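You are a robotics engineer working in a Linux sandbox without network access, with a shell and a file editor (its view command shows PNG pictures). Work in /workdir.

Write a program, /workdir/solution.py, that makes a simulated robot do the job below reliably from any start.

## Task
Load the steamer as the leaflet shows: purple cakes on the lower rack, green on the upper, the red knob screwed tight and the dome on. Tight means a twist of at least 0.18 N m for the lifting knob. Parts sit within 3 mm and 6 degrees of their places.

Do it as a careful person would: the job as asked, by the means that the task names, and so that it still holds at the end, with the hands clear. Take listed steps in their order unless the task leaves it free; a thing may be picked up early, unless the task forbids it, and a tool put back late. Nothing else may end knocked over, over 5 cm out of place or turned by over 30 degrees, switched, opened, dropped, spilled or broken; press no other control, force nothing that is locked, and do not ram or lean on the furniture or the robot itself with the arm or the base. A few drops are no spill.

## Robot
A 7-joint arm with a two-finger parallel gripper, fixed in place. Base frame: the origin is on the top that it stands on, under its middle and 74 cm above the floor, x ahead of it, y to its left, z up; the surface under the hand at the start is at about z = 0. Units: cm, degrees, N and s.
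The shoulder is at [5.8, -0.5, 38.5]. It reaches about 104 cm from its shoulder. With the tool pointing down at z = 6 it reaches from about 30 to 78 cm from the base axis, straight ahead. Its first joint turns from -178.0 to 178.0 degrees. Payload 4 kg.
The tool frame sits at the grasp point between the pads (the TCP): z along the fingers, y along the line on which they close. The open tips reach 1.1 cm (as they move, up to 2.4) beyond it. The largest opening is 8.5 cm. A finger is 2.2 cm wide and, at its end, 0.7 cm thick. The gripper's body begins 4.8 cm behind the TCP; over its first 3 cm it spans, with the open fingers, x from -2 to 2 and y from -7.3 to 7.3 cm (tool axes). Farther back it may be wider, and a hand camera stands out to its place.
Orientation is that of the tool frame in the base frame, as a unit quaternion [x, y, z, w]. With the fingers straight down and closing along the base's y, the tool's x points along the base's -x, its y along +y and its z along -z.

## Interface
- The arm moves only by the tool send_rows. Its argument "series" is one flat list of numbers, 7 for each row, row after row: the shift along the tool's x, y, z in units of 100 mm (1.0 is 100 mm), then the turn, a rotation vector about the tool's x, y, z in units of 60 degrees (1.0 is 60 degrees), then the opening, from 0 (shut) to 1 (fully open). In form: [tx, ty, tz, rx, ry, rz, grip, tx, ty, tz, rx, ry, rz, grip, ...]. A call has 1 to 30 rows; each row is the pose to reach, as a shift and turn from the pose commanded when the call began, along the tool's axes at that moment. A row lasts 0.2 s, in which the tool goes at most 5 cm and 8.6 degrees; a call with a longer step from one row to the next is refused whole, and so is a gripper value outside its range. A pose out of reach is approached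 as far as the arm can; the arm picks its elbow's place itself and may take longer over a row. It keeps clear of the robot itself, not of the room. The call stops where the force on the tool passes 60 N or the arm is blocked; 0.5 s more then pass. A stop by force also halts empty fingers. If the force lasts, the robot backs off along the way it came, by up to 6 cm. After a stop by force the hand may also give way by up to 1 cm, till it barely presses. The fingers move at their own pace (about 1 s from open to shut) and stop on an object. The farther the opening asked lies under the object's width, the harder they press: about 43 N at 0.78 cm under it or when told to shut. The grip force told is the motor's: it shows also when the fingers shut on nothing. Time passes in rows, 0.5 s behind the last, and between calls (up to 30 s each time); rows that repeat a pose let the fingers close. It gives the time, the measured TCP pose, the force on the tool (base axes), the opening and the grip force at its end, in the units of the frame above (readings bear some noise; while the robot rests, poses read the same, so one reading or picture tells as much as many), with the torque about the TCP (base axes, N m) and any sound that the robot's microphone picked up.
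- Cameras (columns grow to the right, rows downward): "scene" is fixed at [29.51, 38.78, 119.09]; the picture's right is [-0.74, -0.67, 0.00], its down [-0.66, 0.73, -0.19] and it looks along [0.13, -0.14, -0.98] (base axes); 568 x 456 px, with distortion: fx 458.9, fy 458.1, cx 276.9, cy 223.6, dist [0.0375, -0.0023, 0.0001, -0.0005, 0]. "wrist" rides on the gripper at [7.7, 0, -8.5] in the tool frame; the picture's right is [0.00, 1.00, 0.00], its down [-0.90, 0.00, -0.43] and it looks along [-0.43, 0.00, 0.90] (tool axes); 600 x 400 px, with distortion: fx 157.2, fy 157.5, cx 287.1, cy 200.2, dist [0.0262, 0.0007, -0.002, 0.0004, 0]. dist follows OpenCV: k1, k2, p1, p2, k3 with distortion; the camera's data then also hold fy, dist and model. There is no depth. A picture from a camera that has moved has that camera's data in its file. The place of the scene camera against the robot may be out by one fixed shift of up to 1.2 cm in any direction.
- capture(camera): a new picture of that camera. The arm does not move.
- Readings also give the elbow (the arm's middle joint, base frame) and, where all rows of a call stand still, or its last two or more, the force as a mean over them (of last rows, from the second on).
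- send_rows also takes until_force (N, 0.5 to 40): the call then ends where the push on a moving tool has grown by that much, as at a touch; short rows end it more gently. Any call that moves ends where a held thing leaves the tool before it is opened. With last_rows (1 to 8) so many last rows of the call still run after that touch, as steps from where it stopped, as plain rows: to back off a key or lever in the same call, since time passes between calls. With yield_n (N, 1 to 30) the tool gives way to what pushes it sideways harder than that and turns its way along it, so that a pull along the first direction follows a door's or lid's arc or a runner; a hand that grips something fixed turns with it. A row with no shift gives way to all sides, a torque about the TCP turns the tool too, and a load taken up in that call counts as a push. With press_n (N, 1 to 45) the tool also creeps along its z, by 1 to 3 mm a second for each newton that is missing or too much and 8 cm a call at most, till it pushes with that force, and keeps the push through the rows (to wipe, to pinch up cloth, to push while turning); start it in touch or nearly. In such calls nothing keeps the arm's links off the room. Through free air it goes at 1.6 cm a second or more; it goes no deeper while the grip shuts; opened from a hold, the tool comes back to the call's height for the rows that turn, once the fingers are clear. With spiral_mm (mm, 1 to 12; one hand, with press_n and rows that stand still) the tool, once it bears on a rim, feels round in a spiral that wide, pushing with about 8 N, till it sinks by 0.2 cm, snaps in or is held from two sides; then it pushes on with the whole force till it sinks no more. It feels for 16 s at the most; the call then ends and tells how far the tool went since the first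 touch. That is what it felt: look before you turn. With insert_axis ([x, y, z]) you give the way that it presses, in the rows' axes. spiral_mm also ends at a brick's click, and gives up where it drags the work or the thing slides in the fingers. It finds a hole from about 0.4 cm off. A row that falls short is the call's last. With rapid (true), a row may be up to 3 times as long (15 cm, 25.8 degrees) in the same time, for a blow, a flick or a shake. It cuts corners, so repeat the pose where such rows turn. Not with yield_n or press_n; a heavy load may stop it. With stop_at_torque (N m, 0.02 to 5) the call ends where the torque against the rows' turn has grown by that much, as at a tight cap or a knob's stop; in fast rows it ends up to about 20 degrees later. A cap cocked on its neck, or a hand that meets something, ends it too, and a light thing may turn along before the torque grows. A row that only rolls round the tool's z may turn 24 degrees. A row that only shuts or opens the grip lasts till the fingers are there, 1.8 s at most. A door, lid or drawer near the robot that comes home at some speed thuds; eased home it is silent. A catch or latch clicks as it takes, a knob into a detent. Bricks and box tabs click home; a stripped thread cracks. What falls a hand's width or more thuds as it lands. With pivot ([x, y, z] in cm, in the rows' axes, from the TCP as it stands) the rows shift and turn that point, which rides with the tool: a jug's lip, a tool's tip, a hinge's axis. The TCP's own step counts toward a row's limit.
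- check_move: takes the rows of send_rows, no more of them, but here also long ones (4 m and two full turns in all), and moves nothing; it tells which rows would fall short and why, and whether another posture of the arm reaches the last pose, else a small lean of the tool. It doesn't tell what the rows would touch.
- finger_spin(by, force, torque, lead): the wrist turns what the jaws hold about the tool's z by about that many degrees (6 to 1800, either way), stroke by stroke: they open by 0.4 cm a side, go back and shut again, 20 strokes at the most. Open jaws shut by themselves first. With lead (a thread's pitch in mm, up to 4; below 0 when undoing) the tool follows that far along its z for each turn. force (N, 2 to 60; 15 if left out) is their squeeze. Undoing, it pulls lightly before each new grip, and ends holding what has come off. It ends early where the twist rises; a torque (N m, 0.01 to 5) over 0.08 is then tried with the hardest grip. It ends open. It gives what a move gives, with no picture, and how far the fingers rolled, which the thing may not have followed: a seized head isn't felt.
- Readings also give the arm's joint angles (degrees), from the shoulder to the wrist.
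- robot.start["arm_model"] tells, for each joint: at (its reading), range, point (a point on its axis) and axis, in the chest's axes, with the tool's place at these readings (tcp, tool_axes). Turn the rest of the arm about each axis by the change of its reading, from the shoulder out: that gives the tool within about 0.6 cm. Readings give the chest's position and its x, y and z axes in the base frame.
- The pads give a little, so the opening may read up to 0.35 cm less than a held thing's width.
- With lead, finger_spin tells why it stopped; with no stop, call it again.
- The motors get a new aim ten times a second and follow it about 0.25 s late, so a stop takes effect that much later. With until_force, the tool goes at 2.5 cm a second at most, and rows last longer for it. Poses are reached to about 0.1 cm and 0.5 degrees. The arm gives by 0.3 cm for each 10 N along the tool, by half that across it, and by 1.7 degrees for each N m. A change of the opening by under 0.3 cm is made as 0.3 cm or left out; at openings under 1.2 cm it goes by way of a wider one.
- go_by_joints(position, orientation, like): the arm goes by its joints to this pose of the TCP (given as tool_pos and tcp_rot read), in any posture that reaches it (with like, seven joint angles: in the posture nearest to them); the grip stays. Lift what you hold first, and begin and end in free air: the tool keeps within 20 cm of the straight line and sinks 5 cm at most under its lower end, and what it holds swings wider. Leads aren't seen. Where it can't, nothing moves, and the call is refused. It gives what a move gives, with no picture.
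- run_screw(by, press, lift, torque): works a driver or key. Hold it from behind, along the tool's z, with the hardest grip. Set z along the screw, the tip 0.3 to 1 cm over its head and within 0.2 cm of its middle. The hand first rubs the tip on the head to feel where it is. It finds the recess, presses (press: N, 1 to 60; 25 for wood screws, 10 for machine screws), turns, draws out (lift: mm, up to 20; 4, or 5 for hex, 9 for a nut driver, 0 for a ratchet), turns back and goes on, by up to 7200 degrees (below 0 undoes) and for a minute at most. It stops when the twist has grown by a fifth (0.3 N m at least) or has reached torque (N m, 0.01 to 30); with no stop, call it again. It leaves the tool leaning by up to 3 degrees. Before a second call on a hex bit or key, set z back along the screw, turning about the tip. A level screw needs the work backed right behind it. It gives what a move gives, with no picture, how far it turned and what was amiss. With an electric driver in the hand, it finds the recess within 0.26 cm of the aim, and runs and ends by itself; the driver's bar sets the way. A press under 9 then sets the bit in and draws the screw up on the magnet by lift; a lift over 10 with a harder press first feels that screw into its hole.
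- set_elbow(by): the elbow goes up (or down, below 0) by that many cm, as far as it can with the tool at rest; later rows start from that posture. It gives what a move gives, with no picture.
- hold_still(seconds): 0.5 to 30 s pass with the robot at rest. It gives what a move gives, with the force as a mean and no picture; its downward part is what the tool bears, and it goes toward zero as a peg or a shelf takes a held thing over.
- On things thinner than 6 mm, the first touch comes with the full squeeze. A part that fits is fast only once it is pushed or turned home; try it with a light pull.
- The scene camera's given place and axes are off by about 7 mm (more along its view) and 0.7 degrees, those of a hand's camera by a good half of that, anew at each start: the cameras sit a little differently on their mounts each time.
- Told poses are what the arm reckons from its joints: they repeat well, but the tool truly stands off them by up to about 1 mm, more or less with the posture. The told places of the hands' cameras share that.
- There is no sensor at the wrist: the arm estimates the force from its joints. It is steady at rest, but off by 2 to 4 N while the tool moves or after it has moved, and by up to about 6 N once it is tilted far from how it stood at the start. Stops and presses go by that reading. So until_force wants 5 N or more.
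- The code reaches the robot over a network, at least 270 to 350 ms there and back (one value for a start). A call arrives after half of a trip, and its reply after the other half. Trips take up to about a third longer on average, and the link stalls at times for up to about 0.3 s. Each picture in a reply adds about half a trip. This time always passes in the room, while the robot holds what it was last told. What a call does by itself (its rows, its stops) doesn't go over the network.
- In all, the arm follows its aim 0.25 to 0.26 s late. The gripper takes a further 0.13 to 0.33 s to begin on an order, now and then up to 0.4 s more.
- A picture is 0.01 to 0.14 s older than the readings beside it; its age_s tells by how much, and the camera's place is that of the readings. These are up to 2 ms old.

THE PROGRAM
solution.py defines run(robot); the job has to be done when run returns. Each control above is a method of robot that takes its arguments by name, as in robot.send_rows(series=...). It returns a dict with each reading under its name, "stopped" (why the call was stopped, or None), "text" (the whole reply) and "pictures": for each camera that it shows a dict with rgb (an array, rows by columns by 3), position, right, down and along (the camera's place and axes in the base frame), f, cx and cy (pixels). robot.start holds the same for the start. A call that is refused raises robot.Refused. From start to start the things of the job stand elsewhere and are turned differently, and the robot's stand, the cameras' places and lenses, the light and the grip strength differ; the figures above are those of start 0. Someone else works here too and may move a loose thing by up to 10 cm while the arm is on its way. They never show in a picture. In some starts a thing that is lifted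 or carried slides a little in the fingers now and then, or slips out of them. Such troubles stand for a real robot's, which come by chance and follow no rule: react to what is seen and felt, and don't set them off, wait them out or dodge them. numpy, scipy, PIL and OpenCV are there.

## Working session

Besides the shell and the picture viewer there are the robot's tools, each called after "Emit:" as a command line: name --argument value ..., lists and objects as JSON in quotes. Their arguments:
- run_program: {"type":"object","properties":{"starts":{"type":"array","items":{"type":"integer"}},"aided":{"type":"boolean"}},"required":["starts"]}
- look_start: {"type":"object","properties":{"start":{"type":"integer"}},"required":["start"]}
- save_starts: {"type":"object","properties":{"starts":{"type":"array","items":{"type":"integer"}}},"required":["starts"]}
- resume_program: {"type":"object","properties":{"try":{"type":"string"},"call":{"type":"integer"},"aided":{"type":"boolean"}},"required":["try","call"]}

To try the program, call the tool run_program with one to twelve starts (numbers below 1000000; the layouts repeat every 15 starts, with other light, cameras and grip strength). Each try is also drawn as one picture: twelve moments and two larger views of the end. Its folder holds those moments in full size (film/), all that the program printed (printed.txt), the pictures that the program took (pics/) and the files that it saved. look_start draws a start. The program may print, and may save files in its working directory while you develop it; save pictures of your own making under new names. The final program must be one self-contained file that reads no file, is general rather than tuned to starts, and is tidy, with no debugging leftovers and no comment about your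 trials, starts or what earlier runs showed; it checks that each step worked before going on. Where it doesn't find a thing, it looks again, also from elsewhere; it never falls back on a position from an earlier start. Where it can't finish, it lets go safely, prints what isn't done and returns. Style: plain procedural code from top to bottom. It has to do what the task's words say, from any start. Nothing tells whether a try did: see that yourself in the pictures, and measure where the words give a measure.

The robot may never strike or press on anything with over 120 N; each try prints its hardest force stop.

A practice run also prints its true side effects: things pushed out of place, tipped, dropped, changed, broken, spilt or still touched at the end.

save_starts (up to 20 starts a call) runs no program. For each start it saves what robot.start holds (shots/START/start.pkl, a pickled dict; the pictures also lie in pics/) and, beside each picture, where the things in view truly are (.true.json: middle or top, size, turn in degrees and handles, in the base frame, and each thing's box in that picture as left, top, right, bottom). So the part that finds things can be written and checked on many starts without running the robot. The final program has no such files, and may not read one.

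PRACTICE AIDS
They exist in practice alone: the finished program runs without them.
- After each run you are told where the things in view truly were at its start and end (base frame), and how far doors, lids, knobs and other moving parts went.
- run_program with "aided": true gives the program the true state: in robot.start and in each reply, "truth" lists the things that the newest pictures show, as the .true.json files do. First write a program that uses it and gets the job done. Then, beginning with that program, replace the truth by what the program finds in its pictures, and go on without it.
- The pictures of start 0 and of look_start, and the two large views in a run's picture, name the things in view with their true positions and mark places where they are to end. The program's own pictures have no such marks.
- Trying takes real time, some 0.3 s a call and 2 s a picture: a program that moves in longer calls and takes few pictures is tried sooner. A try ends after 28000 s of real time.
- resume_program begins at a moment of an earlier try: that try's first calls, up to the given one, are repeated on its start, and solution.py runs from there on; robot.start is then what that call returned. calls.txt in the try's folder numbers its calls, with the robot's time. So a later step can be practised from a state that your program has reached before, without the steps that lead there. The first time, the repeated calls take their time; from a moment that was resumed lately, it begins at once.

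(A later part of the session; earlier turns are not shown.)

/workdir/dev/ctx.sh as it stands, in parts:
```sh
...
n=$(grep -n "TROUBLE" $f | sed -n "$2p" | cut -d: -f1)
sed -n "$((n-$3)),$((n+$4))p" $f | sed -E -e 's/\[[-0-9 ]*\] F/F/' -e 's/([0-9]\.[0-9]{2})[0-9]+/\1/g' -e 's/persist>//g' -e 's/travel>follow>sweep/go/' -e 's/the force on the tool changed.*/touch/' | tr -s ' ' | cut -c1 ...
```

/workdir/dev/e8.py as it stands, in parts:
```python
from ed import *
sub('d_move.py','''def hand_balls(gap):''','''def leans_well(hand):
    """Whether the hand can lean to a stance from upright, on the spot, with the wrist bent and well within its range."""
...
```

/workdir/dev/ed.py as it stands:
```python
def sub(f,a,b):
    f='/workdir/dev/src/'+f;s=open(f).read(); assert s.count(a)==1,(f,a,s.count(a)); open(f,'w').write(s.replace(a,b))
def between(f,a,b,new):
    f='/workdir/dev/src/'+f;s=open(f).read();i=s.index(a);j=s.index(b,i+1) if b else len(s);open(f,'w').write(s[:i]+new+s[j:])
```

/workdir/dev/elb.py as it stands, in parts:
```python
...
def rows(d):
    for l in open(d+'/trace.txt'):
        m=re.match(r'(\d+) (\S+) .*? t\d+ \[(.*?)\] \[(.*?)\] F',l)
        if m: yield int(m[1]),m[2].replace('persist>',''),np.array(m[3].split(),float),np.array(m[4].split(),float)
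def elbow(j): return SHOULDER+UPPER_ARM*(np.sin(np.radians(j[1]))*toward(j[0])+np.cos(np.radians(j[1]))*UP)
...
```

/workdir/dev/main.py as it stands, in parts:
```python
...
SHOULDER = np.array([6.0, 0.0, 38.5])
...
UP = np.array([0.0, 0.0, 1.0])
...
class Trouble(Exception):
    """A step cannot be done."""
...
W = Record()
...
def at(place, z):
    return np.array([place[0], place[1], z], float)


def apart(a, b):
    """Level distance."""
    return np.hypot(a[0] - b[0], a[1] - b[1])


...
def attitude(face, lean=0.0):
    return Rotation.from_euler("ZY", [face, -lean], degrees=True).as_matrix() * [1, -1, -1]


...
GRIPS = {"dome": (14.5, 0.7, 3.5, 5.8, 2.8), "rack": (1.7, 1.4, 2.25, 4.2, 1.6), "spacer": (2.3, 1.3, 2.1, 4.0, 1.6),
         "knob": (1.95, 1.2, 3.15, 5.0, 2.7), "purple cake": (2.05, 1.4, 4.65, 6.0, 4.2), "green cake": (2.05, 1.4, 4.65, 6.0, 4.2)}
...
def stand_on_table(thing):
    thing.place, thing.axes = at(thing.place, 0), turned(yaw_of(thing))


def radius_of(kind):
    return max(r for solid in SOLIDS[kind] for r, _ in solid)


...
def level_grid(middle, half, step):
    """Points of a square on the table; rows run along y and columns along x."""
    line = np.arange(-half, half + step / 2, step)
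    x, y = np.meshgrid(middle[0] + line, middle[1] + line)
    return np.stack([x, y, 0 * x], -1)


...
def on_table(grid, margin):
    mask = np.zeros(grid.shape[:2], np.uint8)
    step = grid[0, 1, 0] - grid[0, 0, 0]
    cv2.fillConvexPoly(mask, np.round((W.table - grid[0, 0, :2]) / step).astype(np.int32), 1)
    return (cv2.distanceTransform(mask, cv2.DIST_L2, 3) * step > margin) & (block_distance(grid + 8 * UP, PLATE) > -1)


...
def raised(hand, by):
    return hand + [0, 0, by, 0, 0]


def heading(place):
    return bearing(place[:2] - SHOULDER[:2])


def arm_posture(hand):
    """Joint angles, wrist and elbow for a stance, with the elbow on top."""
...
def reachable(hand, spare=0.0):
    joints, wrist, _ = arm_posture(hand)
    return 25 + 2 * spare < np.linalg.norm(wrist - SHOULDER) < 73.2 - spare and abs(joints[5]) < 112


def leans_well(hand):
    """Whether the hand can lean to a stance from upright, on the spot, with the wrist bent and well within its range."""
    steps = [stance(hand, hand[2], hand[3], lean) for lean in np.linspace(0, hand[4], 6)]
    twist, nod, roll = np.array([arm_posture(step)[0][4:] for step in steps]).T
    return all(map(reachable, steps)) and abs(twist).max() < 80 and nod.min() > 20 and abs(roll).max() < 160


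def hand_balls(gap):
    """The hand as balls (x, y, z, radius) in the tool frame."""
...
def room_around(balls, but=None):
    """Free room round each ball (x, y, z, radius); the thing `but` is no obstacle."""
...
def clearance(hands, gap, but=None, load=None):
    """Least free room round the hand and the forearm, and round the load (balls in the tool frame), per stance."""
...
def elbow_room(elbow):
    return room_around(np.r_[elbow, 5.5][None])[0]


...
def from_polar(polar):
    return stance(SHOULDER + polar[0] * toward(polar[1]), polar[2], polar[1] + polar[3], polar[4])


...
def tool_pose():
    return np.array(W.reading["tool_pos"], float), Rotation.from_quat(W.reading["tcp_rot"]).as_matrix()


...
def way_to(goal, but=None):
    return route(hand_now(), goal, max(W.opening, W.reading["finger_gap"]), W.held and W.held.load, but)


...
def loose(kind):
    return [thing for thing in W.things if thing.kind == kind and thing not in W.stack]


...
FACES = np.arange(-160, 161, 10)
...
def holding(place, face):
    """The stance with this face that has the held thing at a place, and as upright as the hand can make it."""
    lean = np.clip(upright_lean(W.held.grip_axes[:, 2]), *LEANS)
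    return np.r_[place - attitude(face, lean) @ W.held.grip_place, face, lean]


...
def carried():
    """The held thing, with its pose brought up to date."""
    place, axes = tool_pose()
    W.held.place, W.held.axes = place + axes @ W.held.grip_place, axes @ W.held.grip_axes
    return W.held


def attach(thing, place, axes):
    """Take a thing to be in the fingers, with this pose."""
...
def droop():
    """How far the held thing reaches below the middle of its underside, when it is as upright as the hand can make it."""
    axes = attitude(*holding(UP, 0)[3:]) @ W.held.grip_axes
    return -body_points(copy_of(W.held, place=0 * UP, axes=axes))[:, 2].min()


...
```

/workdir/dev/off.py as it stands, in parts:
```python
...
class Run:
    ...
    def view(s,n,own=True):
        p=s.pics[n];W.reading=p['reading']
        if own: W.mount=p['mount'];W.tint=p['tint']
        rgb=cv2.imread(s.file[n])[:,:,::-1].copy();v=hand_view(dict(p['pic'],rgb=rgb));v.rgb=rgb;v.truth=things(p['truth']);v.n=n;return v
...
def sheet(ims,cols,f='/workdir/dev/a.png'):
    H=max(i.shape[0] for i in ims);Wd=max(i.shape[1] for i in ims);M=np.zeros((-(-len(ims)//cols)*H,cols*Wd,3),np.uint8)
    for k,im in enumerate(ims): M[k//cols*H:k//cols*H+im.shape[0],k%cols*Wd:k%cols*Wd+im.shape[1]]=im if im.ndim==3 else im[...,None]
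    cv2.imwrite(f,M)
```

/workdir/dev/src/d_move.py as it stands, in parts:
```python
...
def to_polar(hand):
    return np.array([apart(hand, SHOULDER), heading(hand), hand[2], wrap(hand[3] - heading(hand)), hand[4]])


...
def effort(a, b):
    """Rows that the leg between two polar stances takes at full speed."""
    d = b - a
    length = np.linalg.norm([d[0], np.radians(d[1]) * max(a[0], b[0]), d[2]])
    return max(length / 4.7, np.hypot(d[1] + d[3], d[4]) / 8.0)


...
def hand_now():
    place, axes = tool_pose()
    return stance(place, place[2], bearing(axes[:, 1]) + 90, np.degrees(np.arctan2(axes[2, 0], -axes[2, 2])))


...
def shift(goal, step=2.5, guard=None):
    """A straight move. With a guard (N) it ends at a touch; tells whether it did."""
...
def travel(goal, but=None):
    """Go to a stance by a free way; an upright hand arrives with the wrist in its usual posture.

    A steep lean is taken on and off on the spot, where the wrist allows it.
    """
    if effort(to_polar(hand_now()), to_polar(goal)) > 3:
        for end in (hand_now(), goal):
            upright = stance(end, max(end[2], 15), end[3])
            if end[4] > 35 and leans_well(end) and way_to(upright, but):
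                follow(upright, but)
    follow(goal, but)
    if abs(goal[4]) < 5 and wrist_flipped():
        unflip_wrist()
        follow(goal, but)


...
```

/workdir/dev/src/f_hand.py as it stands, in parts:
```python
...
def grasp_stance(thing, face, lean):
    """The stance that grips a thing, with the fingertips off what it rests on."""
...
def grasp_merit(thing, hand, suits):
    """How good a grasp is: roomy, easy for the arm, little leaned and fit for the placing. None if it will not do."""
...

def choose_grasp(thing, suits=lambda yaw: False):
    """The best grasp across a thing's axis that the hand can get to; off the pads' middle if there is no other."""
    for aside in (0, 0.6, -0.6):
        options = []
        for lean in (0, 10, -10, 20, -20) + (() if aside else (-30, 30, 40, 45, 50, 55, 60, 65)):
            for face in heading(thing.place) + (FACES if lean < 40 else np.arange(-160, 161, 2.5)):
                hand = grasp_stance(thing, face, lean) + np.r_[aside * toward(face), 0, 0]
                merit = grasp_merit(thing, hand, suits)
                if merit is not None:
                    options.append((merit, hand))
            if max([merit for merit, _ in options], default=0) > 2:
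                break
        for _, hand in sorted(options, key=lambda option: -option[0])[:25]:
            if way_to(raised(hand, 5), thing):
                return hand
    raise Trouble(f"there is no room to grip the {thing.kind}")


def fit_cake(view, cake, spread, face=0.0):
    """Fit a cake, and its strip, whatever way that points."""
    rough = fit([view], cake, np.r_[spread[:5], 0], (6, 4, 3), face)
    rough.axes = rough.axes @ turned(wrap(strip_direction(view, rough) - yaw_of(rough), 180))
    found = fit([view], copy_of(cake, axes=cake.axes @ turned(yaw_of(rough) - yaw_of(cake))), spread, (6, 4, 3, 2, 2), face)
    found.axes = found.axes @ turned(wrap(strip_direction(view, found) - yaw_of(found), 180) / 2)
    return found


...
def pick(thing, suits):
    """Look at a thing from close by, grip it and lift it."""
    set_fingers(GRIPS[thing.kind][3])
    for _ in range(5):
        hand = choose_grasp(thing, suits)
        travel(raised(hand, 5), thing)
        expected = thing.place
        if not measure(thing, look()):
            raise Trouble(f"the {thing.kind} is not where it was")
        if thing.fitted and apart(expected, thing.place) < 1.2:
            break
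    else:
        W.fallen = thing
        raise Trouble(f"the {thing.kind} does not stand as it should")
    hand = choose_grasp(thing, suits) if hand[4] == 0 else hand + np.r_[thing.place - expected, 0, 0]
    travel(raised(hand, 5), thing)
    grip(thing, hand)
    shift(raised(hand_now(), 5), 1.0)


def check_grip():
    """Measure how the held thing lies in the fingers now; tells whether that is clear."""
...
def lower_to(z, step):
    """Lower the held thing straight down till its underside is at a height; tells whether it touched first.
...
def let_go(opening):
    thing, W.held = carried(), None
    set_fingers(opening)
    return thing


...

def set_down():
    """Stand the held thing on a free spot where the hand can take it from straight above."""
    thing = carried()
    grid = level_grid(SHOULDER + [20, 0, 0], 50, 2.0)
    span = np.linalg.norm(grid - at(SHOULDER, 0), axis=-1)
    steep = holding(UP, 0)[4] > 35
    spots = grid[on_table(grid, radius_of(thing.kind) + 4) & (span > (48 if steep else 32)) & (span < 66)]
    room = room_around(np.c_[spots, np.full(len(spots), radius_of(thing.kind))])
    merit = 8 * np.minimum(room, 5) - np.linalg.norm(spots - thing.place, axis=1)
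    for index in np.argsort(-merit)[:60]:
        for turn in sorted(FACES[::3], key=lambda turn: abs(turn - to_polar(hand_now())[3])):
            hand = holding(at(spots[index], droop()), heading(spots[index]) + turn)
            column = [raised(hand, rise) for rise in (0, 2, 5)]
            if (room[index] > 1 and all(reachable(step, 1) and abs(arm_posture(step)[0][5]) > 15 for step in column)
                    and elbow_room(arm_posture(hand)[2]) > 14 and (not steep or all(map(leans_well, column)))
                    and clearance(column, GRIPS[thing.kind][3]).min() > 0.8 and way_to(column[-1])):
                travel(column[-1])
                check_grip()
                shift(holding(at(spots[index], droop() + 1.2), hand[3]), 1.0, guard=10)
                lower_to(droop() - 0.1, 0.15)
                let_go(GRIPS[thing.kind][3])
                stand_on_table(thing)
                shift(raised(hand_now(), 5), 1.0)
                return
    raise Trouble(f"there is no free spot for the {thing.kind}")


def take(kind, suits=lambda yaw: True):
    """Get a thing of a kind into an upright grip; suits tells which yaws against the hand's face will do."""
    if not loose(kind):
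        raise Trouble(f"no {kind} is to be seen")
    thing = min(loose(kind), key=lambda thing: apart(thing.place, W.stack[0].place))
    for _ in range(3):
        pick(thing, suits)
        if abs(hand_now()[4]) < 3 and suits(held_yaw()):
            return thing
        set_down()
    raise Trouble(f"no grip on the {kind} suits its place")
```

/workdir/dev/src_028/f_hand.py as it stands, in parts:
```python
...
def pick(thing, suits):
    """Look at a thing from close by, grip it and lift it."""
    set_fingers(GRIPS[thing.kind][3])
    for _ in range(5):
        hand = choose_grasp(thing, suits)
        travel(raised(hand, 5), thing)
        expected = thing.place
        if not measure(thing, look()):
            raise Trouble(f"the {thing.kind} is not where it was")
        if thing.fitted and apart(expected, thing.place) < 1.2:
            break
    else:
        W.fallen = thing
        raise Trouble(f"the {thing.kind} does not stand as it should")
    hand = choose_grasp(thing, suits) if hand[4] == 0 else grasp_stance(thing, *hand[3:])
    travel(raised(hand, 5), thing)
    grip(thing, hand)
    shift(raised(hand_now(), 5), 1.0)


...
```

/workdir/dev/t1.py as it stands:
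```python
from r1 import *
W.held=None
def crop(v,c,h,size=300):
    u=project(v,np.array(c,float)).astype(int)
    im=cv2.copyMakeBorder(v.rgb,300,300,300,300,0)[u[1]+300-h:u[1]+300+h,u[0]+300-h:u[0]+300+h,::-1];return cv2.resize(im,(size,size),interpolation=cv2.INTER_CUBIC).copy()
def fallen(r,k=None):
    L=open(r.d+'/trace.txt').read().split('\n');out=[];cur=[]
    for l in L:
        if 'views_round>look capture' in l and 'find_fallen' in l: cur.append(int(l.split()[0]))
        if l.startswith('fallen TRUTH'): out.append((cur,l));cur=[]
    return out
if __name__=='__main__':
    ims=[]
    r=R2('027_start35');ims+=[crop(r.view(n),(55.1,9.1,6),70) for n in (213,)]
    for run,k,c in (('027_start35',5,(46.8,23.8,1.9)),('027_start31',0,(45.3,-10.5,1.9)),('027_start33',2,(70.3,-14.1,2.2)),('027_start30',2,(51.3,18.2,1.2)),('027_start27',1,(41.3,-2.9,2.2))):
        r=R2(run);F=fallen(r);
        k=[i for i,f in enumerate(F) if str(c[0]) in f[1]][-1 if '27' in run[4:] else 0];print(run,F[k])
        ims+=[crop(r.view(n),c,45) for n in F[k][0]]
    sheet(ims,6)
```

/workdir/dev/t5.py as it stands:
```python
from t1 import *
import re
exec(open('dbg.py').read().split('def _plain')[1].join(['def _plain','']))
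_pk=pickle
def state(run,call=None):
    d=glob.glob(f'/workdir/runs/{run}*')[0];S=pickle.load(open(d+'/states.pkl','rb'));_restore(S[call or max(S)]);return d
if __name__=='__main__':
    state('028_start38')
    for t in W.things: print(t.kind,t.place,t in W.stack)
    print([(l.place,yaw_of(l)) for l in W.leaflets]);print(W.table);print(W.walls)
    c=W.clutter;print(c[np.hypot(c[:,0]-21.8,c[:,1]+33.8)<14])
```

```bash
cd /workdir/dev; t(){ f=../runs/$1/trace.txt; n=$(grep -n TROUBLE $f | sed -n "$2p" | cut -d: -f1); sed -n "$((n-$3)),$((n+$4))p" $f | sed -E -e 's/persist>//g' -e 's/travel>follow>sweep/go/' | tr -s ' ' | cut -c1-${5:-190}; echo; }; t 029_start42 1 3 16; t 029_start43 1 9 3; t 029_start35 3 5 3;  t 029_start37 6 5 3; t 029_start27 2 6 2; t 029_start31 3 4 0
```

```text
344 load_cake>take>pick>grip>shift>_send 6 {'until_force': 10} t601 [ 15.8 -5.79 2.92 180.77 55.03] [ 6 73 19 117 -13 48 -156] F [1.8, -1.7, -0.8] 6.0 0.1 
345 load_cake>take>pick>grip>set_fingers>_send 1 t604 [ 15.8 -5.79 2.93 180.77 55.03] [ 6 73 19 117 -13 48 -156] F [1.8, -1.9, -0.3] 4.67 18.5 
346 load_cake>take>pick>shift>_send 6 t606 [ 15.79 -5.8 7.93 180.83 54.93] [ 8 66 22 121 -12 51 -155] F [1.4, -1.6, 0.3] 4.67 18.5 
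TROUBLE there is no free spot for the green cake
347 clear_hand>shift>_send 11 {'until_force': 12} t631 [ 15.74 -5.85 17.96 180.81 54.77] [ 10 50 27 125 -6 62 -155] F [1.5, -1.1, -0.3] 4.67 18.5 
348 clear_hand>set_down>go>_send 23 t636 [ 21.01 -45.88 17.98 186.65 0.01] [-62 39 16 98 -14 45 -89] F [1.0, -1.4, 0.7] 4.67 18.6 
349 clear_hand>set_down>go>_send 3 t638 [ 21.18 -45.8 15.03 186.77 0.33] [-62 42 15 98 -15 42 -89] F [1.1, 0.1, 0.3] 4.67 17.8 
350 clear_hand>set_down>go>_send 15 t641 [ 21.15 -45.93 15.1 187.13 54.78] [ -27 70 41 75 9 72 -123] F [1.2, -0.4, -1.5] 4.67 18.1 
351 clear_hand>set_down>go>raise_elbow set_elbow {'by': 20} t643 [ 21.16 -45.94 15.09 187.13 54.62] [ -38 65 18 75 28 77 -138] F [0.3, -1.2, 0.6] 4.67 18.3 ['out of reach, approached as far 
352 clear_hand>set_down>go>_send 5 t645 [ 21.16 -45.84 7.82 186.92 55.14] [ -38 74 17 71 27 74 -142] F [2.4, -1.4, -1.4] 4.67 17.6 
353 clear_hand>set_down>check_grip>look capture
 TRUTH held green cake cup [-0.14 -0.03 1.41] tilt 1 yaw 153
grip green cake [-1.73 -0. 2.64] [ 0.23 0.02 -0.14] 2.0197371155069486 -3.074253635521899 0.9312977099236641
354 clear_hand>set_down>shift>_send 4 {'until_force': 10} t648 [ 21.06 -45.85 4.02 186.82 53.34] [ -39 77 17 70 26 70 -142] F [1.4, -0.5, -0.3] 4.67 17.6 
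355 clear_hand>set_down>lower_to>shift>_send 10 {'until_force': 6} t651 [ 21.09 -45.86 2.94 186.72 53.49] [ -39 78 17 69 26 70 -143] F [1.2, -1.6, 3.2] 4.67 18.0 
356 clear_hand>set_down>let_go>set_fingers>_send 1 t652 [ 21.1 -45.87 2.93 186.77 53.6 ] [ -39 78 17 69 26 70 -143] F [1.2, -2.6, -0.7] 6.05 0.1 
357 clear_hand>set_down>shift>_send 6 t654 [ 21.07 -45.86 7.74 186.72 53.07] [ -38 72 18 73 26 71 -140] F [1.5, -1.6, 0.0] 6.05 0.0 
358 load_cake>take>pick>set_fingers>_send 1 t656 [ 21.06 -45.87 7.7 186.72 53.07] [ -38 73 18 73 26 72 -140] F [1.7, -1.7, 0.2] 6.05 0.1 
359 load_cake>take>pick>go>_send 4 t657 [ 21.1 -45.88 14.99 186.77 53.08] [ -38 64 18 76 27 76 -137] F [2.5, -1.9, 0.2] 6.05 0.1 
360 load_cake>take>pick>go>_send 10 t660 [ 21.05 -45.89 15. 187. 0.22] [ -76 42 -6 98 6 41 -107] F [0.5, -0.2, 0.2] 6.05 0.0 

407 load_cake>take>pick>set_fingers>_send 1 t726 [45.55 -3.06 17.63 25.07 -0.04] [-19 33 -19 114 17 36 13] F [1.4, 0.1, 1.9] 6.05 0.0 
408 load_cake>take>pick>go>_send 16 t730 [89.62 17.44 17.68 11.78 29.95] [ 9 71 -11 34 13 45 -4] F [-0.3, 0.3, 0.5] 6.05 0.1 
409 load_cake>take>pick>go>_send 4 t731 [89.81 17.28 8.29 11.89 30.2 ] [ 9 78 -10 35 13 37 -5] F [0.3, 0.8, 2.8] 6.05 0.0 
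410 load_cake>take>pick>look capture
measure green cake [90.36 17.48 0. ] [90.59 17.56 0. ] 0.9133858267716536
411 load_cake>take>pick>grip>shift>_send 1 t734 [89.93 17.49 6.46 11.42 29.95] [10 80 -9 33 13 37 -5] F [0.3, -0.5, 0.9] 6.05 0.0 
412 load_cake>take>pick>grip>shift>_send 7 {'until_force': 10} t736 [89.92 17.33 3.19 11.89 29.95] [ 9 84 -9 32 12 35 -4] F [0.4, -0.6, 0.1] 6.05 0.1 
413 load_cake>take>pick>grip>set_fingers>_send 1 t738 [89.88 17.31 3.11 11.89 29.95] [ 9 84 -9 32 12 35 -4] F [-0.4, -3.5, 1.3] 4.23 0.0 
414 load_cake>take>pick>grip>set_fingers>_send 1 t740 [89.84 17.35 3.03 11.88 30.01] [10 84 -9 32 13 35 -5] F [0.1, -0.9, -0.7] 6.05 0.2 
TROUBLE the fingers did not get hold of the green cake
415 clear_hand>set_fingers>_send 1 t741 [89.84 17.35 3.02 11.88 29.9 ] [10 84 -9 32 13 35 -5] F [0.1, -0.8, -0.8] 7.04 0.0 
416 clear_hand>shift>_send 15 {'until_force': 12} t748 [89.73 17.3 18.06 11.89 29.95] [ 8 71 -12 34 14 46 -5] F [-1.2, 0.0, 1.1] 7.04 0.1 
417 set_fingers>_send 1 t750 [89.73 17.29 18.01 11.89 29.84] [ 8 71 -12 34 14 46 -5] F [-1.1, 0.0, 1.0] 8.51 0.1 

329 recover>go>_send 3 t622 [ 40.88 -4.51 7.7 233.62 -30.06] [-28 49 8 133 -96 36 4] F [0.0, 0.8, 0.6] 6.0 0.0 
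330 recover>grip>shift>_send 1 t623 [ 40.87 -4.66 5.77 233.5 -30.02] [ -28 53 8 132 -100 37 8] F [1.5, -0.5, 1.3] 6.0 0.1 
331 recover>grip>shift>_send 7 {'until_force': 10} t625 [ 40.89 -4.51 2.76 233.57 -29.85] [ -27 58 9 131 -105 39 13] F [0.0, -0.3, 1.5] 6.0 0.1 
332 recover>grip>set_fingers>_send 1 t627 [ 40.86 -4.5 2.76 233.57 -29.85] [ -27 58 9 131 -105 39 13] F [-0.1, -0.3, 1.7] 4.64 19.1 
333 recover>clear_hand>shift>_send 16 {'until_force': 12} t634 [ 40.81 -4.47 17.99 233.47 -29.97] [-24 30 13 133 -69 39 -28] F [-0.9, -0.1, -0.2] 4.64 19.4 
TROUBLE there is no free spot for the purple cake
334 clear_hand>shift>_send 3 {'until_force': 12} t636 [ 40.83 -4.54 20.02 233.47 -29.86] [-22 27 14 132 -63 42 -35] F [0.8, -0.2, -1.5] 4.64 18.8 
TROUBLE there is no free spot for the purple cake
335 clear_hand>shift>_send 3 {'until_force': 12} t639 [ 40.86 -4.56 21.99 233.54 -29.8 ] [-21 24 16 130 -59 44 -41] F [0.3, 0.6, -2.3] 4.64 18.3 

962 recover>go>_send 3 t1876 [ 56.9 11.14 7.74 32.01 -29.95] [ 24 73 21 50 -11 88 23] F [1.5, -0.3, -0.8] 5.11 0.0 
963 recover>grip>shift>_send 1 t1877 [ 56.9 11.15 5.81 32.16 -29.87] [ 24 75 21 50 -11 86 22] F [0.2, 1.5, -0.1] 5.11 0.1 
964 recover>grip>shift>_send 7 {'until_force': 10} t1879 [ 56.77 11.14 2.67 32.09 -30.37] [ 24 78 20 48 -11 85 22] F [1.0, -0.5, -0.1] 5.11 0.1 
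965 recover>grip>set_fingers>_send 1 t1881 [ 56.78 11.15 2.71 32.09 -30.37] [ 24 78 20 48 -11 85 22] F [1.4, -0.4, 0.1] 3.19 18.2 
966 recover>clear_hand>shift>_send 16 {'until_force': 12} t1888 [ 56.82 11.05 18.03 32.07 -30.23] [24 65 22 49 -9 97 24] F [0.7, 0.4, -2.1] 3.19 17.8 
TROUBLE there is no free spot for the knob
967 clear_hand>shift>_send 3 {'until_force': 12} t1891 [ 56.8 11.01 19.98 32.06 -30.34] [24 64 22 48 -8 99 24] F [2.1, 0.6, -0.9] 3.19 18.1 
TROUBLE there is no free spot for the knob
968 clear_hand>shift>_send 3 {'until_force': 12} t1894 [ 56.77 11.04 22.01 32.15 -29.97] [ 25 62 24 48 -9 101 25] F [0.5, -0.9, -2.0] 3.19 18.3 

138 recover>go>_send 5 t261 [41.92 -2.93 12.97 -5.88 -8.74] [ 9 39 20 114 -20 39 19] F [-0.3, -0.8, -1.8] 4.08 0.1 
139 recover>go>_send 5 t262 [ 42.04 -3.12 12.93 -24.69 -9.75] [ 8 40 22 114 -26 41 8] F [-0.7, -0.8, -0.3] 4.08 0.1 
140 recover>go>raise_elbow set_elbow {'by': 20} t264 [ 42.04 -3.11 12.93 -24.69 -9.75] [ 2 39 14 114 -19 39 0] F [-0.3, -0.2, -1.7] 4.08 0.0 ['out of reach, approached as far as the arm can:
141 recover>go>_send 3 t265 [ 42.07 -3.11 9.27 -24.12 -10.35] [ 1 44 12 113 -20 35 2] F [0.1, -0.1, -0.6] 4.08 0.1 
142 recover>grip>shift>_send 1 t266 [ 42.09 -3.09 7.21 -24.69 -9.86] [ 0 47 11 114 -21 31 3] F [-0.8, -0.6, -1.1] 4.08 0.1 
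143 recover>grip>shift>_send 6 {'until_force': 10} t268 [ 42.12 -3.13 5.42 -24.69 -9.86] [ -1 50 10 114 -22 29 4] F [0.5, -0.1, 0.1] 4.08 0.1 ['stopped in row 6: the force on the tool change
TROUBLE the fingers met something beside the spacer
144 clear_hand>set_fingers>_send 1 t270 [ 41.97 -3.14 5.4 -24.69 -9.86] [ -1 49 10 114 -22 28 4] F [0.8, -0.2, -1.3] 5.08 0.1 
145 clear_hand>shift>_send 13 {'until_force': 12} t276 [ 42.03 -3.11 18.01 -24.58 -9.86] [ 4 33 16 112 -15 47 -3] F [0.5, 1.0, -2.9] 5.08 0.1 

fallen purple cake 6 [ 31.3 -30.83 0. ] 0.7342994905829188
fallen fit 6 [ 33.06 -29.84 1.48] 70.70705968236943 -147.97353371208536 0.6099009900990099
277 recover>find_fallen capture
fallen TRUTH purple cake cup [31.6, -30.7, 2.2] tilt 68 yaw 120.0
TROUBLE there is no room to grip the purple cake
```

```bash
cd /workdir/dev; cat > u5.py <<'E'
from t5 import *
state('029_start37');r=R2('029_start37');n=max(r.pics);W.reading=r.pics[n]['reading'];W.held=None
for rad in (44,48,52,56,60,64):
  for turn in (0,20,70,80,90,100,110):
    h=from_polar([rad,-20,2.8,turn,65]);col=[raised(h,k) for k in (0,2,5)]
    j,_,e=arm_posture(h)
    b=hand_balls(5);P=b[:,:3]@attitude(*h[3:]).T+h[:3]
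    print(rad,turn,j.round(),[bool(leans_well(c)) for c in col],[bool(reachable(c,1)) for c in col],round(elbow_room(e),1),round((P[:,2]-b[:,3]).min(),2))
E
python3 u5.py
```

```text
44 0 [ -20.   96.    0.  139.    0. -120.   -0.] [False, False, False] [False, False, False] 21.9 1.04
44 20 [-49.  90.   0. 134.  43. -97.  32.] [False, False, False] [True, True, False] 21.8 1.04
44 70 [-57.  78.   0.  98. -71.  66. 176.] [False, False, False] [True, True, True] 23.6 1.04
44 80 [-55.  79.   0.  89. -60.  71. 168.] [False, False, False] [True, True, True] 23.2 1.04
44 90 [-53.  81.   0.  80. -52.  77. 163.] [False, False, False] [True, True, True] 22.7 1.04
44 100 [-49.  83.   0.  70. -45.  84. 159.] [False, True, True] [True, True, True] 22.2 1.04
44 110 [-46.  86.   0.  60. -39.  91. 157.] [False, True, True] [True, True, True] 21.9 1.04
48 0 [ -20.   90.    0.  134.    0. -110.   -0.] [False, False, False] [True, True, False] 23.9 1.04
48 20 [-44.  86.   0. 130.  39. -92.  24.] [False, False, False] [True, True, True] 21.8 1.04
48 70 [-54.  79.   0.  92. -71.  68. 170.] [False, False, False] [True, True, True] 23.1 1.04
48 80 [-53.  80.   0.  82. -61.  73. 163.] [False, False, False] [True, True, True] 22.7 1.04
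48 90 [-50.  82.   0.  71. -53.  80. 157.] [True, True, True] [True, True, True] 22.3 1.04
48 100 [-48.  85.   0.  60. -46.  88. 153.] [True, True, True] [True, True, True] 21.9 1.04
48 110 [-45.  89.   0.  48. -41.  97. 151.] [True, True, True] [True, True, True] 21.7 1.04
52 0 [ -20.   86.    0.  129.    0. -100.   -0.] [False, False, False] [True, True, True] 25.8 1.04
52 20 [-41.  83.   0. 124.  36. -87.  17.] [False, False, False] [True, True, True] 22.2 1.04
52 70 [-52.  80.   0.  85. -72.  69. 163.] [False, False, False] [True, True, True] 22.7 1.04
52 80 [-50.  82.   0.  74. -61.  75. 156.] [True, True, True] [True, True, True] 22.3 1.04
52 90 [-48.  85.   0.  62. -53.  83. 151.] [True, True, True] [True, True, True] 22.0 1.04
52 100 [-46.  89.   0.  49. -47.  93. 147.] [True, True, True] [True, True, True] 21.7 1.04
52 110 [-43.  95.   0.  32. -43. 104. 143.] [True, True, True] [True, True, True] 18.6 1.04
56 0 [-20.  82.   0. 124.   0. -91.  -0.] [False, False, False] [True, True, True] 26.0 1.04
56 20 [-38.  80.   0. 119.  34. -81.  12.] [False, False, False] [True, True, True] 22.6 1.04
56 70 [-50.  81.   0.  77. -72.  70. 157.] [True, True, True] [True, True, True] 22.4 1.04
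56 80 [-48.  84.   0.  65. -62.  78. 150.] [True, True, True] [True, True, True] 22.0 1.04
56 90 [-47.  88.   0.  51. -54.  87. 144.] [True, True, True] [True, True, True] 21.8 1.04
56 100 [-44.  95.   0.  33. -49.  99. 139.] [True, True, True] [True, True, True] 18.8 1.04
56 110 [-42. 108.   0.   0. -49. 117. 128.] [False, False, False] [False, False, False] 17.6 1.04
60 0 [-20.  80.   0. 118.   0. -83.  -0.] [False, False, False] [True, True, True] 26.3 1.04
60 20 [-36.  79.   0. 113.  33. -75.   7.] [False, False, False] [True, True, True] 23.0 1.04
60 70 [-48.  83.   0.  68. -71.  72. 150.] [True, True, True] [True, True, True] 22.1 1.04
60 80 [-47.  87.   0.  54. -62.  80. 143.] [True, True, True] [True, True, True] 21.8 1.04
60 90 [-45.  94.   0.  36. -55.  92. 136.] [True, True, True] [True, True, True] 19.7 1.04
60 100 [-43. 108.   0.   0. -54. 110. 122.] [False, False, True] [False, False, False] 17.1 1.04
60 110 [-41. 107.   0.   0. -50. 116. 126.] [False, False, False] [False, False, False] 18.3 1.04
64 0 [-20.  79.   0. 111.   0. -75.  -0.] [False, False, False] [True, True, True] 26.4 1.04
64 20 [-34.  78.   0. 106.  33. -69.   3.] [False, False, False] [True, True, True] 23.4 1.04
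64 70 [-46.  86.   0.  58. -70.  73. 142.] [True, True, True] [True, True, True] 21.8 1.04
64 80 [-45.  92.   0.  40. -62.  84. 134.] [True, True, True] [True, True, True] 20.9 1.04
64 90 [-44. 106.   0.   5. -58. 101. 119.] [False, True, True] [False, False, True] 17.1 1.04
64 100 [-42. 107.   0.   0. -55. 110. 120.] [False, False, False] [False, False, False] 17.8 1.04
64 110 [-40. 106.   0.   0. -51. 116. 125.] [False, False, False] [False, False, False] 18.9 1.04
```

```bash
cd /workdir/dev; cat > u5.py <<'E'
from t5 import *
import collections,time
for run,kind,h0,j0 in (('029_start37','knob',[56.82,11.05,18.03,32.07,-30.23],[24,65,22,49,-9,97,24]),('029_start35','purple cake',[40.81,-4.47,17.99,233.47,-29.97],[-24,30,13,133,-69,39,-28])):
    state(run);r=R2(run);n=max(r.pics);W.reading=dict(r.pics[n]['reading']);W.held=None
    h0=np.array(h0);W.reading.update(tool_pos=h0[:3],tcp_rot=Rotation.from_matrix(attitude(*h0[3:])).as_quat());W.reading['joint angles']=j0;W.opening=GRIPS[kind][4];W.reading['finger_gap']=GRIPS[kind][2]
    t=min(loose(kind),key=lambda t:apart(t.place,h0));ax=np.diag([1.,-1,-1]);p,A=tool_pose()
    attach(t,p+1.2*A[:,2]+1.95*UP,ax);thing=carried();print(holding(UP,0),droop())
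    grid = level_grid(SHOULDER + [20, 0, 0], 50, 2.0)
    span = np.linalg.norm(grid - at(SHOULDER, 0), axis=-1)
    spots = grid[on_table(grid, radius_of(thing.kind) + 4) & (span > 48) & (span < 66)]
    room = room_around(np.c_[spots, np.full(len(spots), radius_of(thing.kind))])
    merit = 8 * np.minimum(room, 5) - np.linalg.norm(spots - thing.place, axis=1)
    C=collections.Counter();print(len(spots));t0=time.time()
    for k,index in enumerate(np.argsort(-merit)[:150]):
        for turn in FACES[::3]:
            hand = holding(at(spots[index], droop()), heading(spots[index]) + turn)
            column = [raised(hand, rise) for rise in (0, 2, 5)]
            why=('room' if room[index]<=1 else 'reach' if not all(reachable(s,1) for s in column) else 'leans' if not all(map(leans_well,column)) else 'elbow' if elbow_room(arm_posture(hand)[2])<=14 else 'clear' if clearance(column, GRIPS[thing.kind][3]).min()<=.8 else 'way' if not way_to(column[-1]) else 'ok')
            C[why,k<60]+=1
            if why=='clear' and C[why,k<60]<4: print(hand,clearance(column, GRIPS[thing.kind][3]))
    print(C,time.time()-t0)
E
python3 u5.py
```

```text
[ 0.85  0.    1.68  0.   65.  ] 1.3619047128360615
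542
[55.92 14.85  2.05 95.64 65.  ] [-3.63 -2.74 -0.73]
[ 55.5   14.69   2.05 125.64  65.  ] [-0.65  0.35  1.51]
[57.92 14.85  2.05 95.07 65.  ] [-2.2  -1.33  0.21]
[ 53.76  24.82   2.05 106.57  65.  ] [0.19 1.62 3.93]
[68.09  4.85  2.05 83.69 65.  ] [-5.16 -4.16 -2.66]
[70.02 10.85  2.05 88.88 65.  ] [-4.44 -3.44 -1.94]
Counter({('leans', False): 393, ('reach', False): 387, ('leans', True): 263, ('reach', True): 251, ('ok', False): 179, ('ok', True): 98, ('clear', True): 48, ('clear', False): 31}) 6.5832178592681885
[ 0.86  0.    1.68  0.   65.  ] 2.1440672768574225
527
[  51.61  -14.76    2.82 -116.93   65.  ] [-1.86 -1.68  0.77]
[ 51.95 -13.15   2.82  93.07  65.  ] [-5.41 -4.12 -2.75]
[  53.62  -14.77    2.82 -116.26   65.  ] [-1.96 -1.46  1.28]
[  43.54  -50.72    2.82 -122.77   65.  ] [-3.   -1.76  0.29]
[  27.17  -50.2     2.82 -166.25   65.  ] [-1.54 -1.54 -1.54]
[  27.38  -50.59    2.82 -136.25   65.  ] [-4.11 -2.96 -0.43]
Counter({('leans', False): 349, ('reach', False): 332, ('leans', True): 285, ('reach', True): 219, ('clear', False): 123, ('room', False): 121, ('clear', True): 90, ('elbow', True): 65, ('elbow', False): 56, ('ok', False): 9, ('ok', True): 1}) 2.5919220447540283
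```

```bash
cd /workdir/dev; grep -E "^fallen" ../runs/029_start37/trace.txt | tail -4;  grep -E "^fallen" ../runs/029_start35/trace.txt | tail -4; tail -12 ../runs/029_start37/trace.txt | cut -c1-200; grep -n "steep" -B3 -A3 src/f_hand.py
```

```text
fallen knob 3 [55.68 10.62  0.  ] 0.7870922796000586
fallen knob 6 [56.16 10.67 -0.75] 0.9781764969382497
fallen fit 6 [56.35 10.79  2.23] 179.05996256471232 27.356767408718127 0.8916083916083916
fallen TRUTH lifting knob [56.2, 10.9, 1.2] tilt 180 yaw 52.0
fallen purple cake 3 [41.33 -3.85 -1.5 ] 0.4340246513380534
fallen purple cake 6 [41.35 -3.9  -1.5 ] 0.6482111756330124
fallen fit 6 [41.28 -3.96  3.59] 178.37324369677717 -60.12789310367596 0.7467532467532467
fallen TRUTH purple cake cup [41.3, -4.0, 1.9] tilt 180 yaw -2.0
970 persist>persist>persist>clear_hand>shift>_send 3 {'until_force': 12} t1899 [ 56.76  11.01  25.97  32.09 -30.37] [ 24  60  24  44  -8 106  25] F [0.5, 0.7, -1.9] 3.19 18.0 
TROUBLE there is no free spot for the knob
971 persist>persist>persist>clear_hand>shift>_send 3 {'until_force': 12} t1902 [ 56.75  11.04  28.    32.   -30.06] [ 24  59  24  43  -8 108  25] F [0.4, -0.1, -1.4] 3.19 17.9 
TROUBLE there is no free spot for the knob
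972 give_up>clear_hand>shift>_send 3 {'until_force': 12} t1904 [ 56.79  11.1   29.96  31.98 -29.92] [ 24  58  24  41  -8 111  25] F [-0.2, -0.1, -1.9] 3.19 18.1 
973 give_up>lower_to>shift>_send 30 {'until_force': 6} t1912 [ 56.71  10.98  14.97  32.   -30.17] [ 25  67  23  51 -10  93  24] F [0.9, 1.1, -0.7] 3.19 17.9 
974 give_up>lower_to>shift>_send 29 {'until_force': 6} t1919 [ 56.8   11.12   2.71  32.   -30.17] [ 24  78  20  48 -11  84  22] F [0.9, 0.8, 1.0] 3.19 18.0 ['stopped in row 27: the force on the tool c
975 give_up>lower_to>shift>_send 5 {'until_force': 6} t1920 [ 56.82  11.12   2.71  32.14 -29.85] [ 24  78  20  48 -11  84  22] F [1.2, 0.2, 0.4] 3.19 17.6 ['stopped in row 2: the force on the tool cha
976 give_up>let_go>set_fingers>_send 1  t1922 [ 56.82  11.12   2.7   32.14 -29.85] [ 24  78  20  48 -11  84  22] F [1.6, 0.4, -0.4] 4.97 0.0 
977 give_up>clear_hand>set_fingers>_send 1  t1923 [ 56.82  11.13   2.71  32.14 -29.85] [ 24  78  20  48 -11  84  22] F [1.6, 0.4, -0.5] 5.95 0.2 
978 give_up>clear_hand>shift>_send 16 {'until_force': 12} t1930 [ 56.77  11.16  18.05  32.14 -29.85] [24 64 20 50 -8 96 23] F [1.2, 0.0, -1.6] 5.95 0.0 
cpu 111.674314056
208-    thing = carried()
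209-    grid = level_grid(SHOULDER + [20, 0, 0], 50, 2.0)
210-    span = np.linalg.norm(grid - at(SHOULDER, 0), axis=-1)
211:    steep = holding(UP, 0)[4] > 35
212:    spots = grid[on_table(grid, radius_of(thing.kind) + 4) & (span > (48 if steep else 32)) & (span < 66)]
213-    room = room_around(np.c_[spots, np.full(len(spots), radius_of(thing.kind))])
214-    merit = 8 * np.minimum(room, 5) - np.linalg.norm(spots - thing.place, axis=1)
215-    for index in np.argsort(-merit)[:60]:
--
217-            hand = holding(at(spots[index], droop()), heading(spots[index]) + turn)
218-            column = [raised(hand, rise) for rise in (0, 2, 5)]
219-            if (room[index] > 1 and all(reachable(step, 1) and abs(arm_posture(step)[0][5]) > 15 for step in column)
220:                    and elbow_room(arm_posture(hand)[2]) > 14 and (not steep or all(map(leans_well, column)))
221-                    and clearance(column, GRIPS[thing.kind][3]).min() > 0.8 and way_to(column[-1])):
222-                travel(column[-1])
223-                check_grip()
```

```bash
cd /workdir/dev; cat > e10.py <<'E'
from ed import *
sub('d_move.py','''    if effort(to_polar(hand_now()), to_polar(goal)) > 3:
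''','''    if abs(goal[4] - hand_now()[4]) > 35:
''')
between('f_hand.py','def choose_grasp(','def fit_cake','''def choose_grasp(thing, suits=lambda yaw: False):
    """The best grasp across a thing's axis that the hand can get to."""
    options = []
    for lean in (0, 10, -10, 20, -20, -30, 30, 40, 45, 50, 55, 60, 65):
        for turn in FACES if lean < 40 else np.arange(-160, 161, 2.5):
            hand = grasp_stance(thing, heading(thing.place) + turn, lean)
            merit = grasp_merit(thing, hand, suits)
            if merit is not None:
                options.append((merit, hand))
        if max([merit for merit, _ in options], default=0) > 2:
            break
    for _, hand in sorted(options, key=lambda option: -option[0])[:25]:
        if way_to(raised(hand, 5), thing):
            return hand
    raise Trouble(f"there is no room to grip the {thing.kind}")


''')
sub('f_hand.py','else hand + np.r_[thing.place - expected, 0, 0]','else grasp_stance(thing, *hand[3:])')
between('f_hand.py','def set_down():','def take(','''def free_spot():
    """A spot for the held thing where the hand can later take it from straight above, and the face to put it there with."""
    thing, height = carried(), droop()
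    righting = holding(UP, 0)[4] > max(35, hand_now()[4] + 10)
    grid = level_grid(SHOULDER + [20, 0, 0], 50, 2.0)
    span = np.linalg.norm(grid - at(SHOULDER, 0), axis=-1)
    spots = grid[on_table(grid, radius_of(thing.kind) + 4) & (span > (46 if righting else 32)) & (span < 66)]
    room = room_around(np.c_[spots, np.full(len(spots), radius_of(thing.kind))])
    merit = 8 * np.minimum(room, 5) - np.linalg.norm(spots - thing.place, axis=1)
    for index in np.argsort(-merit)[:400 if righting else 60]:
        for turn in sorted(FACES if righting else FACES[::3], key=lambda turn: abs(turn - to_polar(hand_now())[3])):
            hand = holding(at(spots[index], height + 0.5 * righting), heading(spots[index]) + turn)
            column = [raised(hand, rise) for rise in (0, 2, 5)]
            if (room[index] > 1 and all(reachable(step, 1) and abs(arm_posture(step)[0][5]) > 15 for step in column)
                    and (not righting or all(map(leans_well, column))) and elbow_room(arm_posture(hand)[2]) > 14
                    and clearance(column, GRIPS[thing.kind][3]).min() > 0.8 and way_to(column[-1])):
                return spots[index], column[-1]
    raise Trouble(f"there is no free spot for the {thing.kind}")


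def set_down():
    """Stand the held thing on a free spot."""
    thing = carried()
    spot, above = free_spot()
    travel(above)
    check_grip()
    shift(holding(at(spot, droop() + 1.2), above[3]), 1.0, guard=10)
    lower_to(droop() - 0.1, 0.15)
    let_go(GRIPS[thing.kind][3])
    stand_on_table(thing)
    shift(raised(hand_now(), 5), 1.0)


''')
sub('f_hand.py','where the hand can later take it from straight above, and the face to put it there with.','where the hand can later take it from straight above, and the stance over it.')
E
python3 e10.py; ./mk.sh; cat > u5.py <<'E'
from t5 import *
import collections,time
for run,kind,h0,j0,pl in (('029_start37','knob',[56.78,11.15,2.71,32.07,-30.23],[24,65,22,49,-9,97,24],[56.35,10.79,2.23]),('029_start35','purple cake',[40.86,-4.5,2.76,233.47,-29.97],[-24,30,13,133,-69,39,-28],[41.28,-3.96,3.59])):
    state(run);r=R2(run);n=max(r.pics);W.reading=dict(r.pics[n]['reading']);W.held=None
    h0=np.array(h0);W.reading.update(tool_pos=h0[:3],tcp_rot=Rotation.from_matrix(attitude(*h0[3:])).as_quat());W.reading['joint angles']=j0;W.opening=GRIPS[kind][4];W.reading['finger_gap']=GRIPS[kind][2]
    t=min(loose(kind),key=lambda t:apart(t.place,h0));ax=np.diag([1.,-1,-1])
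    attach(t,np.array(pl),ax);W.reading['tool_pos']=at(h0,18);t0=time.time();print(holding(droop()*UP,0),droop())
    try: s=free_spot();print(s,arm_posture(s[1])[0],time.time()-t0)
    except Trouble as e: print(e,time.time()-t0)
E
python3 u5.py
```

```text
1672 dev/main.py
undefined set() unused {'_restore'}
[-0.53  0.08  1.87  0.   65.  ] 1.3619047128360615
(array([56., 14.,  0.]), array([ 55.84,  14.51,   7.37, -64.36,  65.  ])) [  46.55   76.1     0.     77.5    60.57   76.42 -154.71] 0.06088709831237793
[ 0.77 -0.02  2.9   0.   65.  ] 2.1440672768574225
(array([52., 20.,  0.]), array([ 51.9 ,  19.24,   8.4 , -96.5 ,  65.  ])) [  43.83   89.04    0.     35.31   37.92  109.73 -145.95] 0.4030032157897949
```

```bash
cd /workdir/dev; cat > stats.py <<'E'
import sys,glob,re,numpy as np,collections
np.set_printoptions(precision=2,suppress=True,linewidth=220)
num=lambda l:[float(x) for x in re.findall(r'-?\d+\.\d*(?:e-?\d+)?',l)]
D=collections.defaultdict(list)
for f in sorted(glob.glob(f'/workdir/runs/{sys.argv[1]}*/trace.txt')):
    L=open(f).read().split('\n');n=f.split('/')[3].replace('_start','/')
    for i,l in enumerate(L):
        k=l.split(' [')[0];v=num(l)
        if l.startswith(('measure ','grip ')): D[k.replace('purple ','').replace('green ','')].append((v[-1],n))
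        elif l.startswith('inspect'):
            who=L[i-1] if 'capture' in L[i-1] else L[i-2]
            D[k+(' load_rack' if 'load_rack>inspect' in who else '')].append((v[-1],n))
        elif l.startswith('spacer dark'): D['dark'].append((v[0],n))
        elif l.startswith('seated'): D['seated q'].append((v[-1],n));D['seated -xy'].append((-np.hypot(*v[:2]),n))
        elif l.startswith('dome seated'): D['dome q'].append((v[-1],n));D['dome -off'].append((-np.linalg.norm(v[:3]),n));D['dome -tilt'].append((-v[3],n))
        elif l.startswith('knob seated'): D['knob q'].append((v[-1],n));D['knob -z'].append((-v[2],n))
        elif l.startswith('dome at'): D['dome at -z'].append((-v[2],n))
        elif l.startswith('calibrate'): D['calib'].append((v[-1],n))
        elif l.startswith('pan '): D['pan'].append((v[-1],n))
for k in sorted(D):
    s=sorted(D[k]);print('%-22s n%4d med %.2f |'%(k,len(s),s[len(s)//2][0]),' '.join('%.2f(%s)'%x for x in s[:8]))
E
python3 stats.py '02[1-9]'
```

```text
calib                  n  61 med 0.96 | 0.31(028/35) 0.80(027/35) 0.82(028/37) 0.85(029/46) 0.95(029/35) 0.95(029/48) 0.95(029/37) 0.95(023/21)
dark                   n 103 med 0.85 | 0.56(029/46) 0.57(023/29) 0.60(023/35) 0.60(028/35) 0.61(023/35) 0.63(029/48) 0.64(029/35) 0.65(023/30)
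dome -off              n  40 med -0.16 | -0.36(023/33) -0.35(029/46) -0.25(021/16) -0.22(021/15) -0.21(023/28) -0.21(029/45) -0.20(021/20) -0.20(023/34)
dome -tilt             n  40 med -0.18 | -1.08(023/33) -1.06(029/46) -0.80(029/48) -0.63(029/43) -0.41(029/45) -0.40(023/37) -0.36(021/15) -0.32(021/25)
dome at -z             n  39 med -3.33 | -3.79(029/42) -3.68(029/38) -3.59(029/48) -3.51(029/47) -3.46(028/33) -3.44(021/18) -3.43(023/33) -3.40(023/37)
dome q                 n  40 med 0.56 | 0.41(029/48) 0.45(021/17) 0.46(029/46) 0.47(021/23) 0.48(029/43) 0.49(029/47) 0.51(027/21) 0.51(023/28)
grip cake              n 703 med 0.85 | 0.40(023/37) 0.44(023/37) 0.58(029/47) 0.59(021/17) 0.63(028/34) 0.64(027/34) 0.65(021/24) 0.65(021/24)
grip dome              n  40 med 0.71 | 0.60(029/48) 0.62(023/33) 0.62(021/17) 0.68(021/15) 0.68(021/18) 0.68(023/30) 0.69(021/20) 0.69(027/32)
grip knob              n  55 med 0.75 | 0.52(021/21) 0.52(021/21) 0.55(021/21) 0.55(021/21) 0.64(021/21) 0.66(021/22) 0.67(021/16) 0.68(029/48)
grip rack              n 405 med 0.85 | 0.51(029/48) 0.54(029/48) 0.54(029/46) 0.54(029/45) 0.58(029/48) 0.59(029/45) 0.60(029/48) 0.62(023/29)
grip spacer            n 121 med 0.78 | 0.66(029/46) 0.67(029/37) 0.68(029/46) 0.70(021/16) 0.70(023/27) 0.70(027/27) 0.70(029/31) 0.70(029/42)
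inspect pan            n 187 med 0.85 | 0.69(021/25) 0.75(028/40) 0.78(021/15) 0.79(027/31) 0.80(029/38) 0.80(029/38) 0.80(027/37) 0.80(028/26)
inspect rack           n1244 med 0.66 | 0.05(021/21) 0.07(021/21) 0.08(021/21) 0.08(021/21) 0.09(023/28) 0.09(023/28) 0.11(023/28) 0.16(023/37)
inspect rack load_rack n 104 med 0.63 | 0.18(028/26) 0.19(028/26) 0.34(029/46) 0.37(023/35) 0.38(027/35) 0.38(028/35) 0.38(029/47) 0.39(021/21)
knob -z                n  42 med 0.07 | -0.65(027/34) -0.01(028/41) -0.00(029/42) 0.01(023/37) 0.01(027/28) 0.01(028/40) 0.03(023/27) 0.03(027/37)
knob q                 n  42 med 0.96 | 0.91(029/48) 0.95(023/29) 0.95(027/29) 0.95(027/34) 0.95(023/31) 0.95(023/34) 0.95(021/22) 0.95(023/30)
measure cake           n 726 med 0.82 | 0.56(027/31) 0.58(021/23) 0.58(023/34) 0.58(029/48) 0.58(021/23) 0.60(028/34) 0.60(029/47) 0.60(021/17)
measure dome           n  50 med 0.79 | 0.18(021/23) 0.18(021/23) 0.21(021/23) 0.25(021/23) 0.27(021/23) 0.60(029/48) 0.68(021/23) 0.73(029/46)
measure knob           n  57 med 0.86 | 0.54(027/30) 0.74(021/24) 0.74(021/22) 0.74(028/39) 0.74(029/48) 0.75(029/38) 0.75(029/47) 0.76(021/17)
measure rack           n 141 med 0.95 | 0.07(028/26) 0.93(028/30) 0.93(029/46) 0.93(029/43) 0.93(027/35) 0.94(021/22) 0.94(027/35) 0.94(023/27)
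measure spacer         n 152 med 0.91 | 0.23(028/41) 0.24(028/38) 0.24(021/15) 0.25(028/38) 0.26(028/38) 0.27(028/38) 0.27(021/15) 0.28(021/15)
pan                    n  90 med 0.81 | 0.06(021/21) 0.06(021/21) 0.06(021/21) 0.06(021/21) 0.06(021/21) 0.06(021/21) 0.06(021/21) 0.07(021/21)
seated -xy             n 499 med -0.07 | -0.28(027/37) -0.27(023/37) -0.22(027/27) -0.21(023/29) -0.21(023/29) -0.20(028/33) -0.20(021/18) -0.20(027/35)
seated q               n 499 med 0.86 | 0.19(027/35) 0.37(027/35) 0.38(023/35) 0.47(029/35) 0.48(023/35) 0.49(023/35) 0.49(027/35) 0.50(028/35)
```

```bash
cd /workdir/dev; cat > u6.py <<'E'
from t5 import *
import re
def low(run,pre,k=1):
    L=open(glob.glob(f'/workdir/runs/{run}*')[0]+'/trace.txt').read().split('\n');out=[];n=0
    for l in L:
        if 'capture' in l: n=int(l.split()[0])
        if l.startswith(pre): out.append((float(l.split()[-1]),n,l))
    return sorted(out)[:k]
if __name__=='__main__':
  ims=[]
  for run,pre in (('029_start48','grip rack'),('029_start48','dome seated'),('029_start48','measure purple'),('029_start46','grip rack'),('029_start46','spacer dark'),('029_start45','grip rack')):
    r=R2(run);q,n,l=low(run,pre)[0];print(run,n,l,r.pics[n]['who'][-60:]);ims.append(r.view(n).rgb[:,:,::-1])
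  sheet(ims,3)
E
python3 u6.py
```

```text
029_start48 236 grip rack [ 0.02 -0.    4.01] [-0.01 -0.01 -0.17] 0.27926719321900934 -0.1778279405466492 0.5090152565880721 ersist>persist>load_cake>true_rack>turn_rack>check_grip>look
029_start48 619 dome seated [-0.01 -0.03  0.17] 0.8021043607221396 0.41256366723259763 persist>persist>persist>put_dome>look
029_start48 246 measure purple cake [73.42 57.91  0.  ] [73.57 58.44  0.  ] 0.5833333333333334 persist>persist>persist>load_cake>take>pick>look
029_start46 166 grip rack [ 0.02 -0.05  3.06] [0.01 0.   0.06] 0.7478798932388965 -0.31732572816810034 0.5393939393939394 persist>persist>persist>load_rack>turn_rack>check_grip>look
029_start46 338 spacer dark 0.5564723 persist>persist>persist>load_spacer>inspect>look
029_start45 176 grip rack [-0.02  0.    4.02] [-0.03  0.09  0.02] 0.7090502530506033 0.46861965220995216 0.5426008968609866 ersist>persist>load_cake>true_rack>turn_rack>check_grip>look
```

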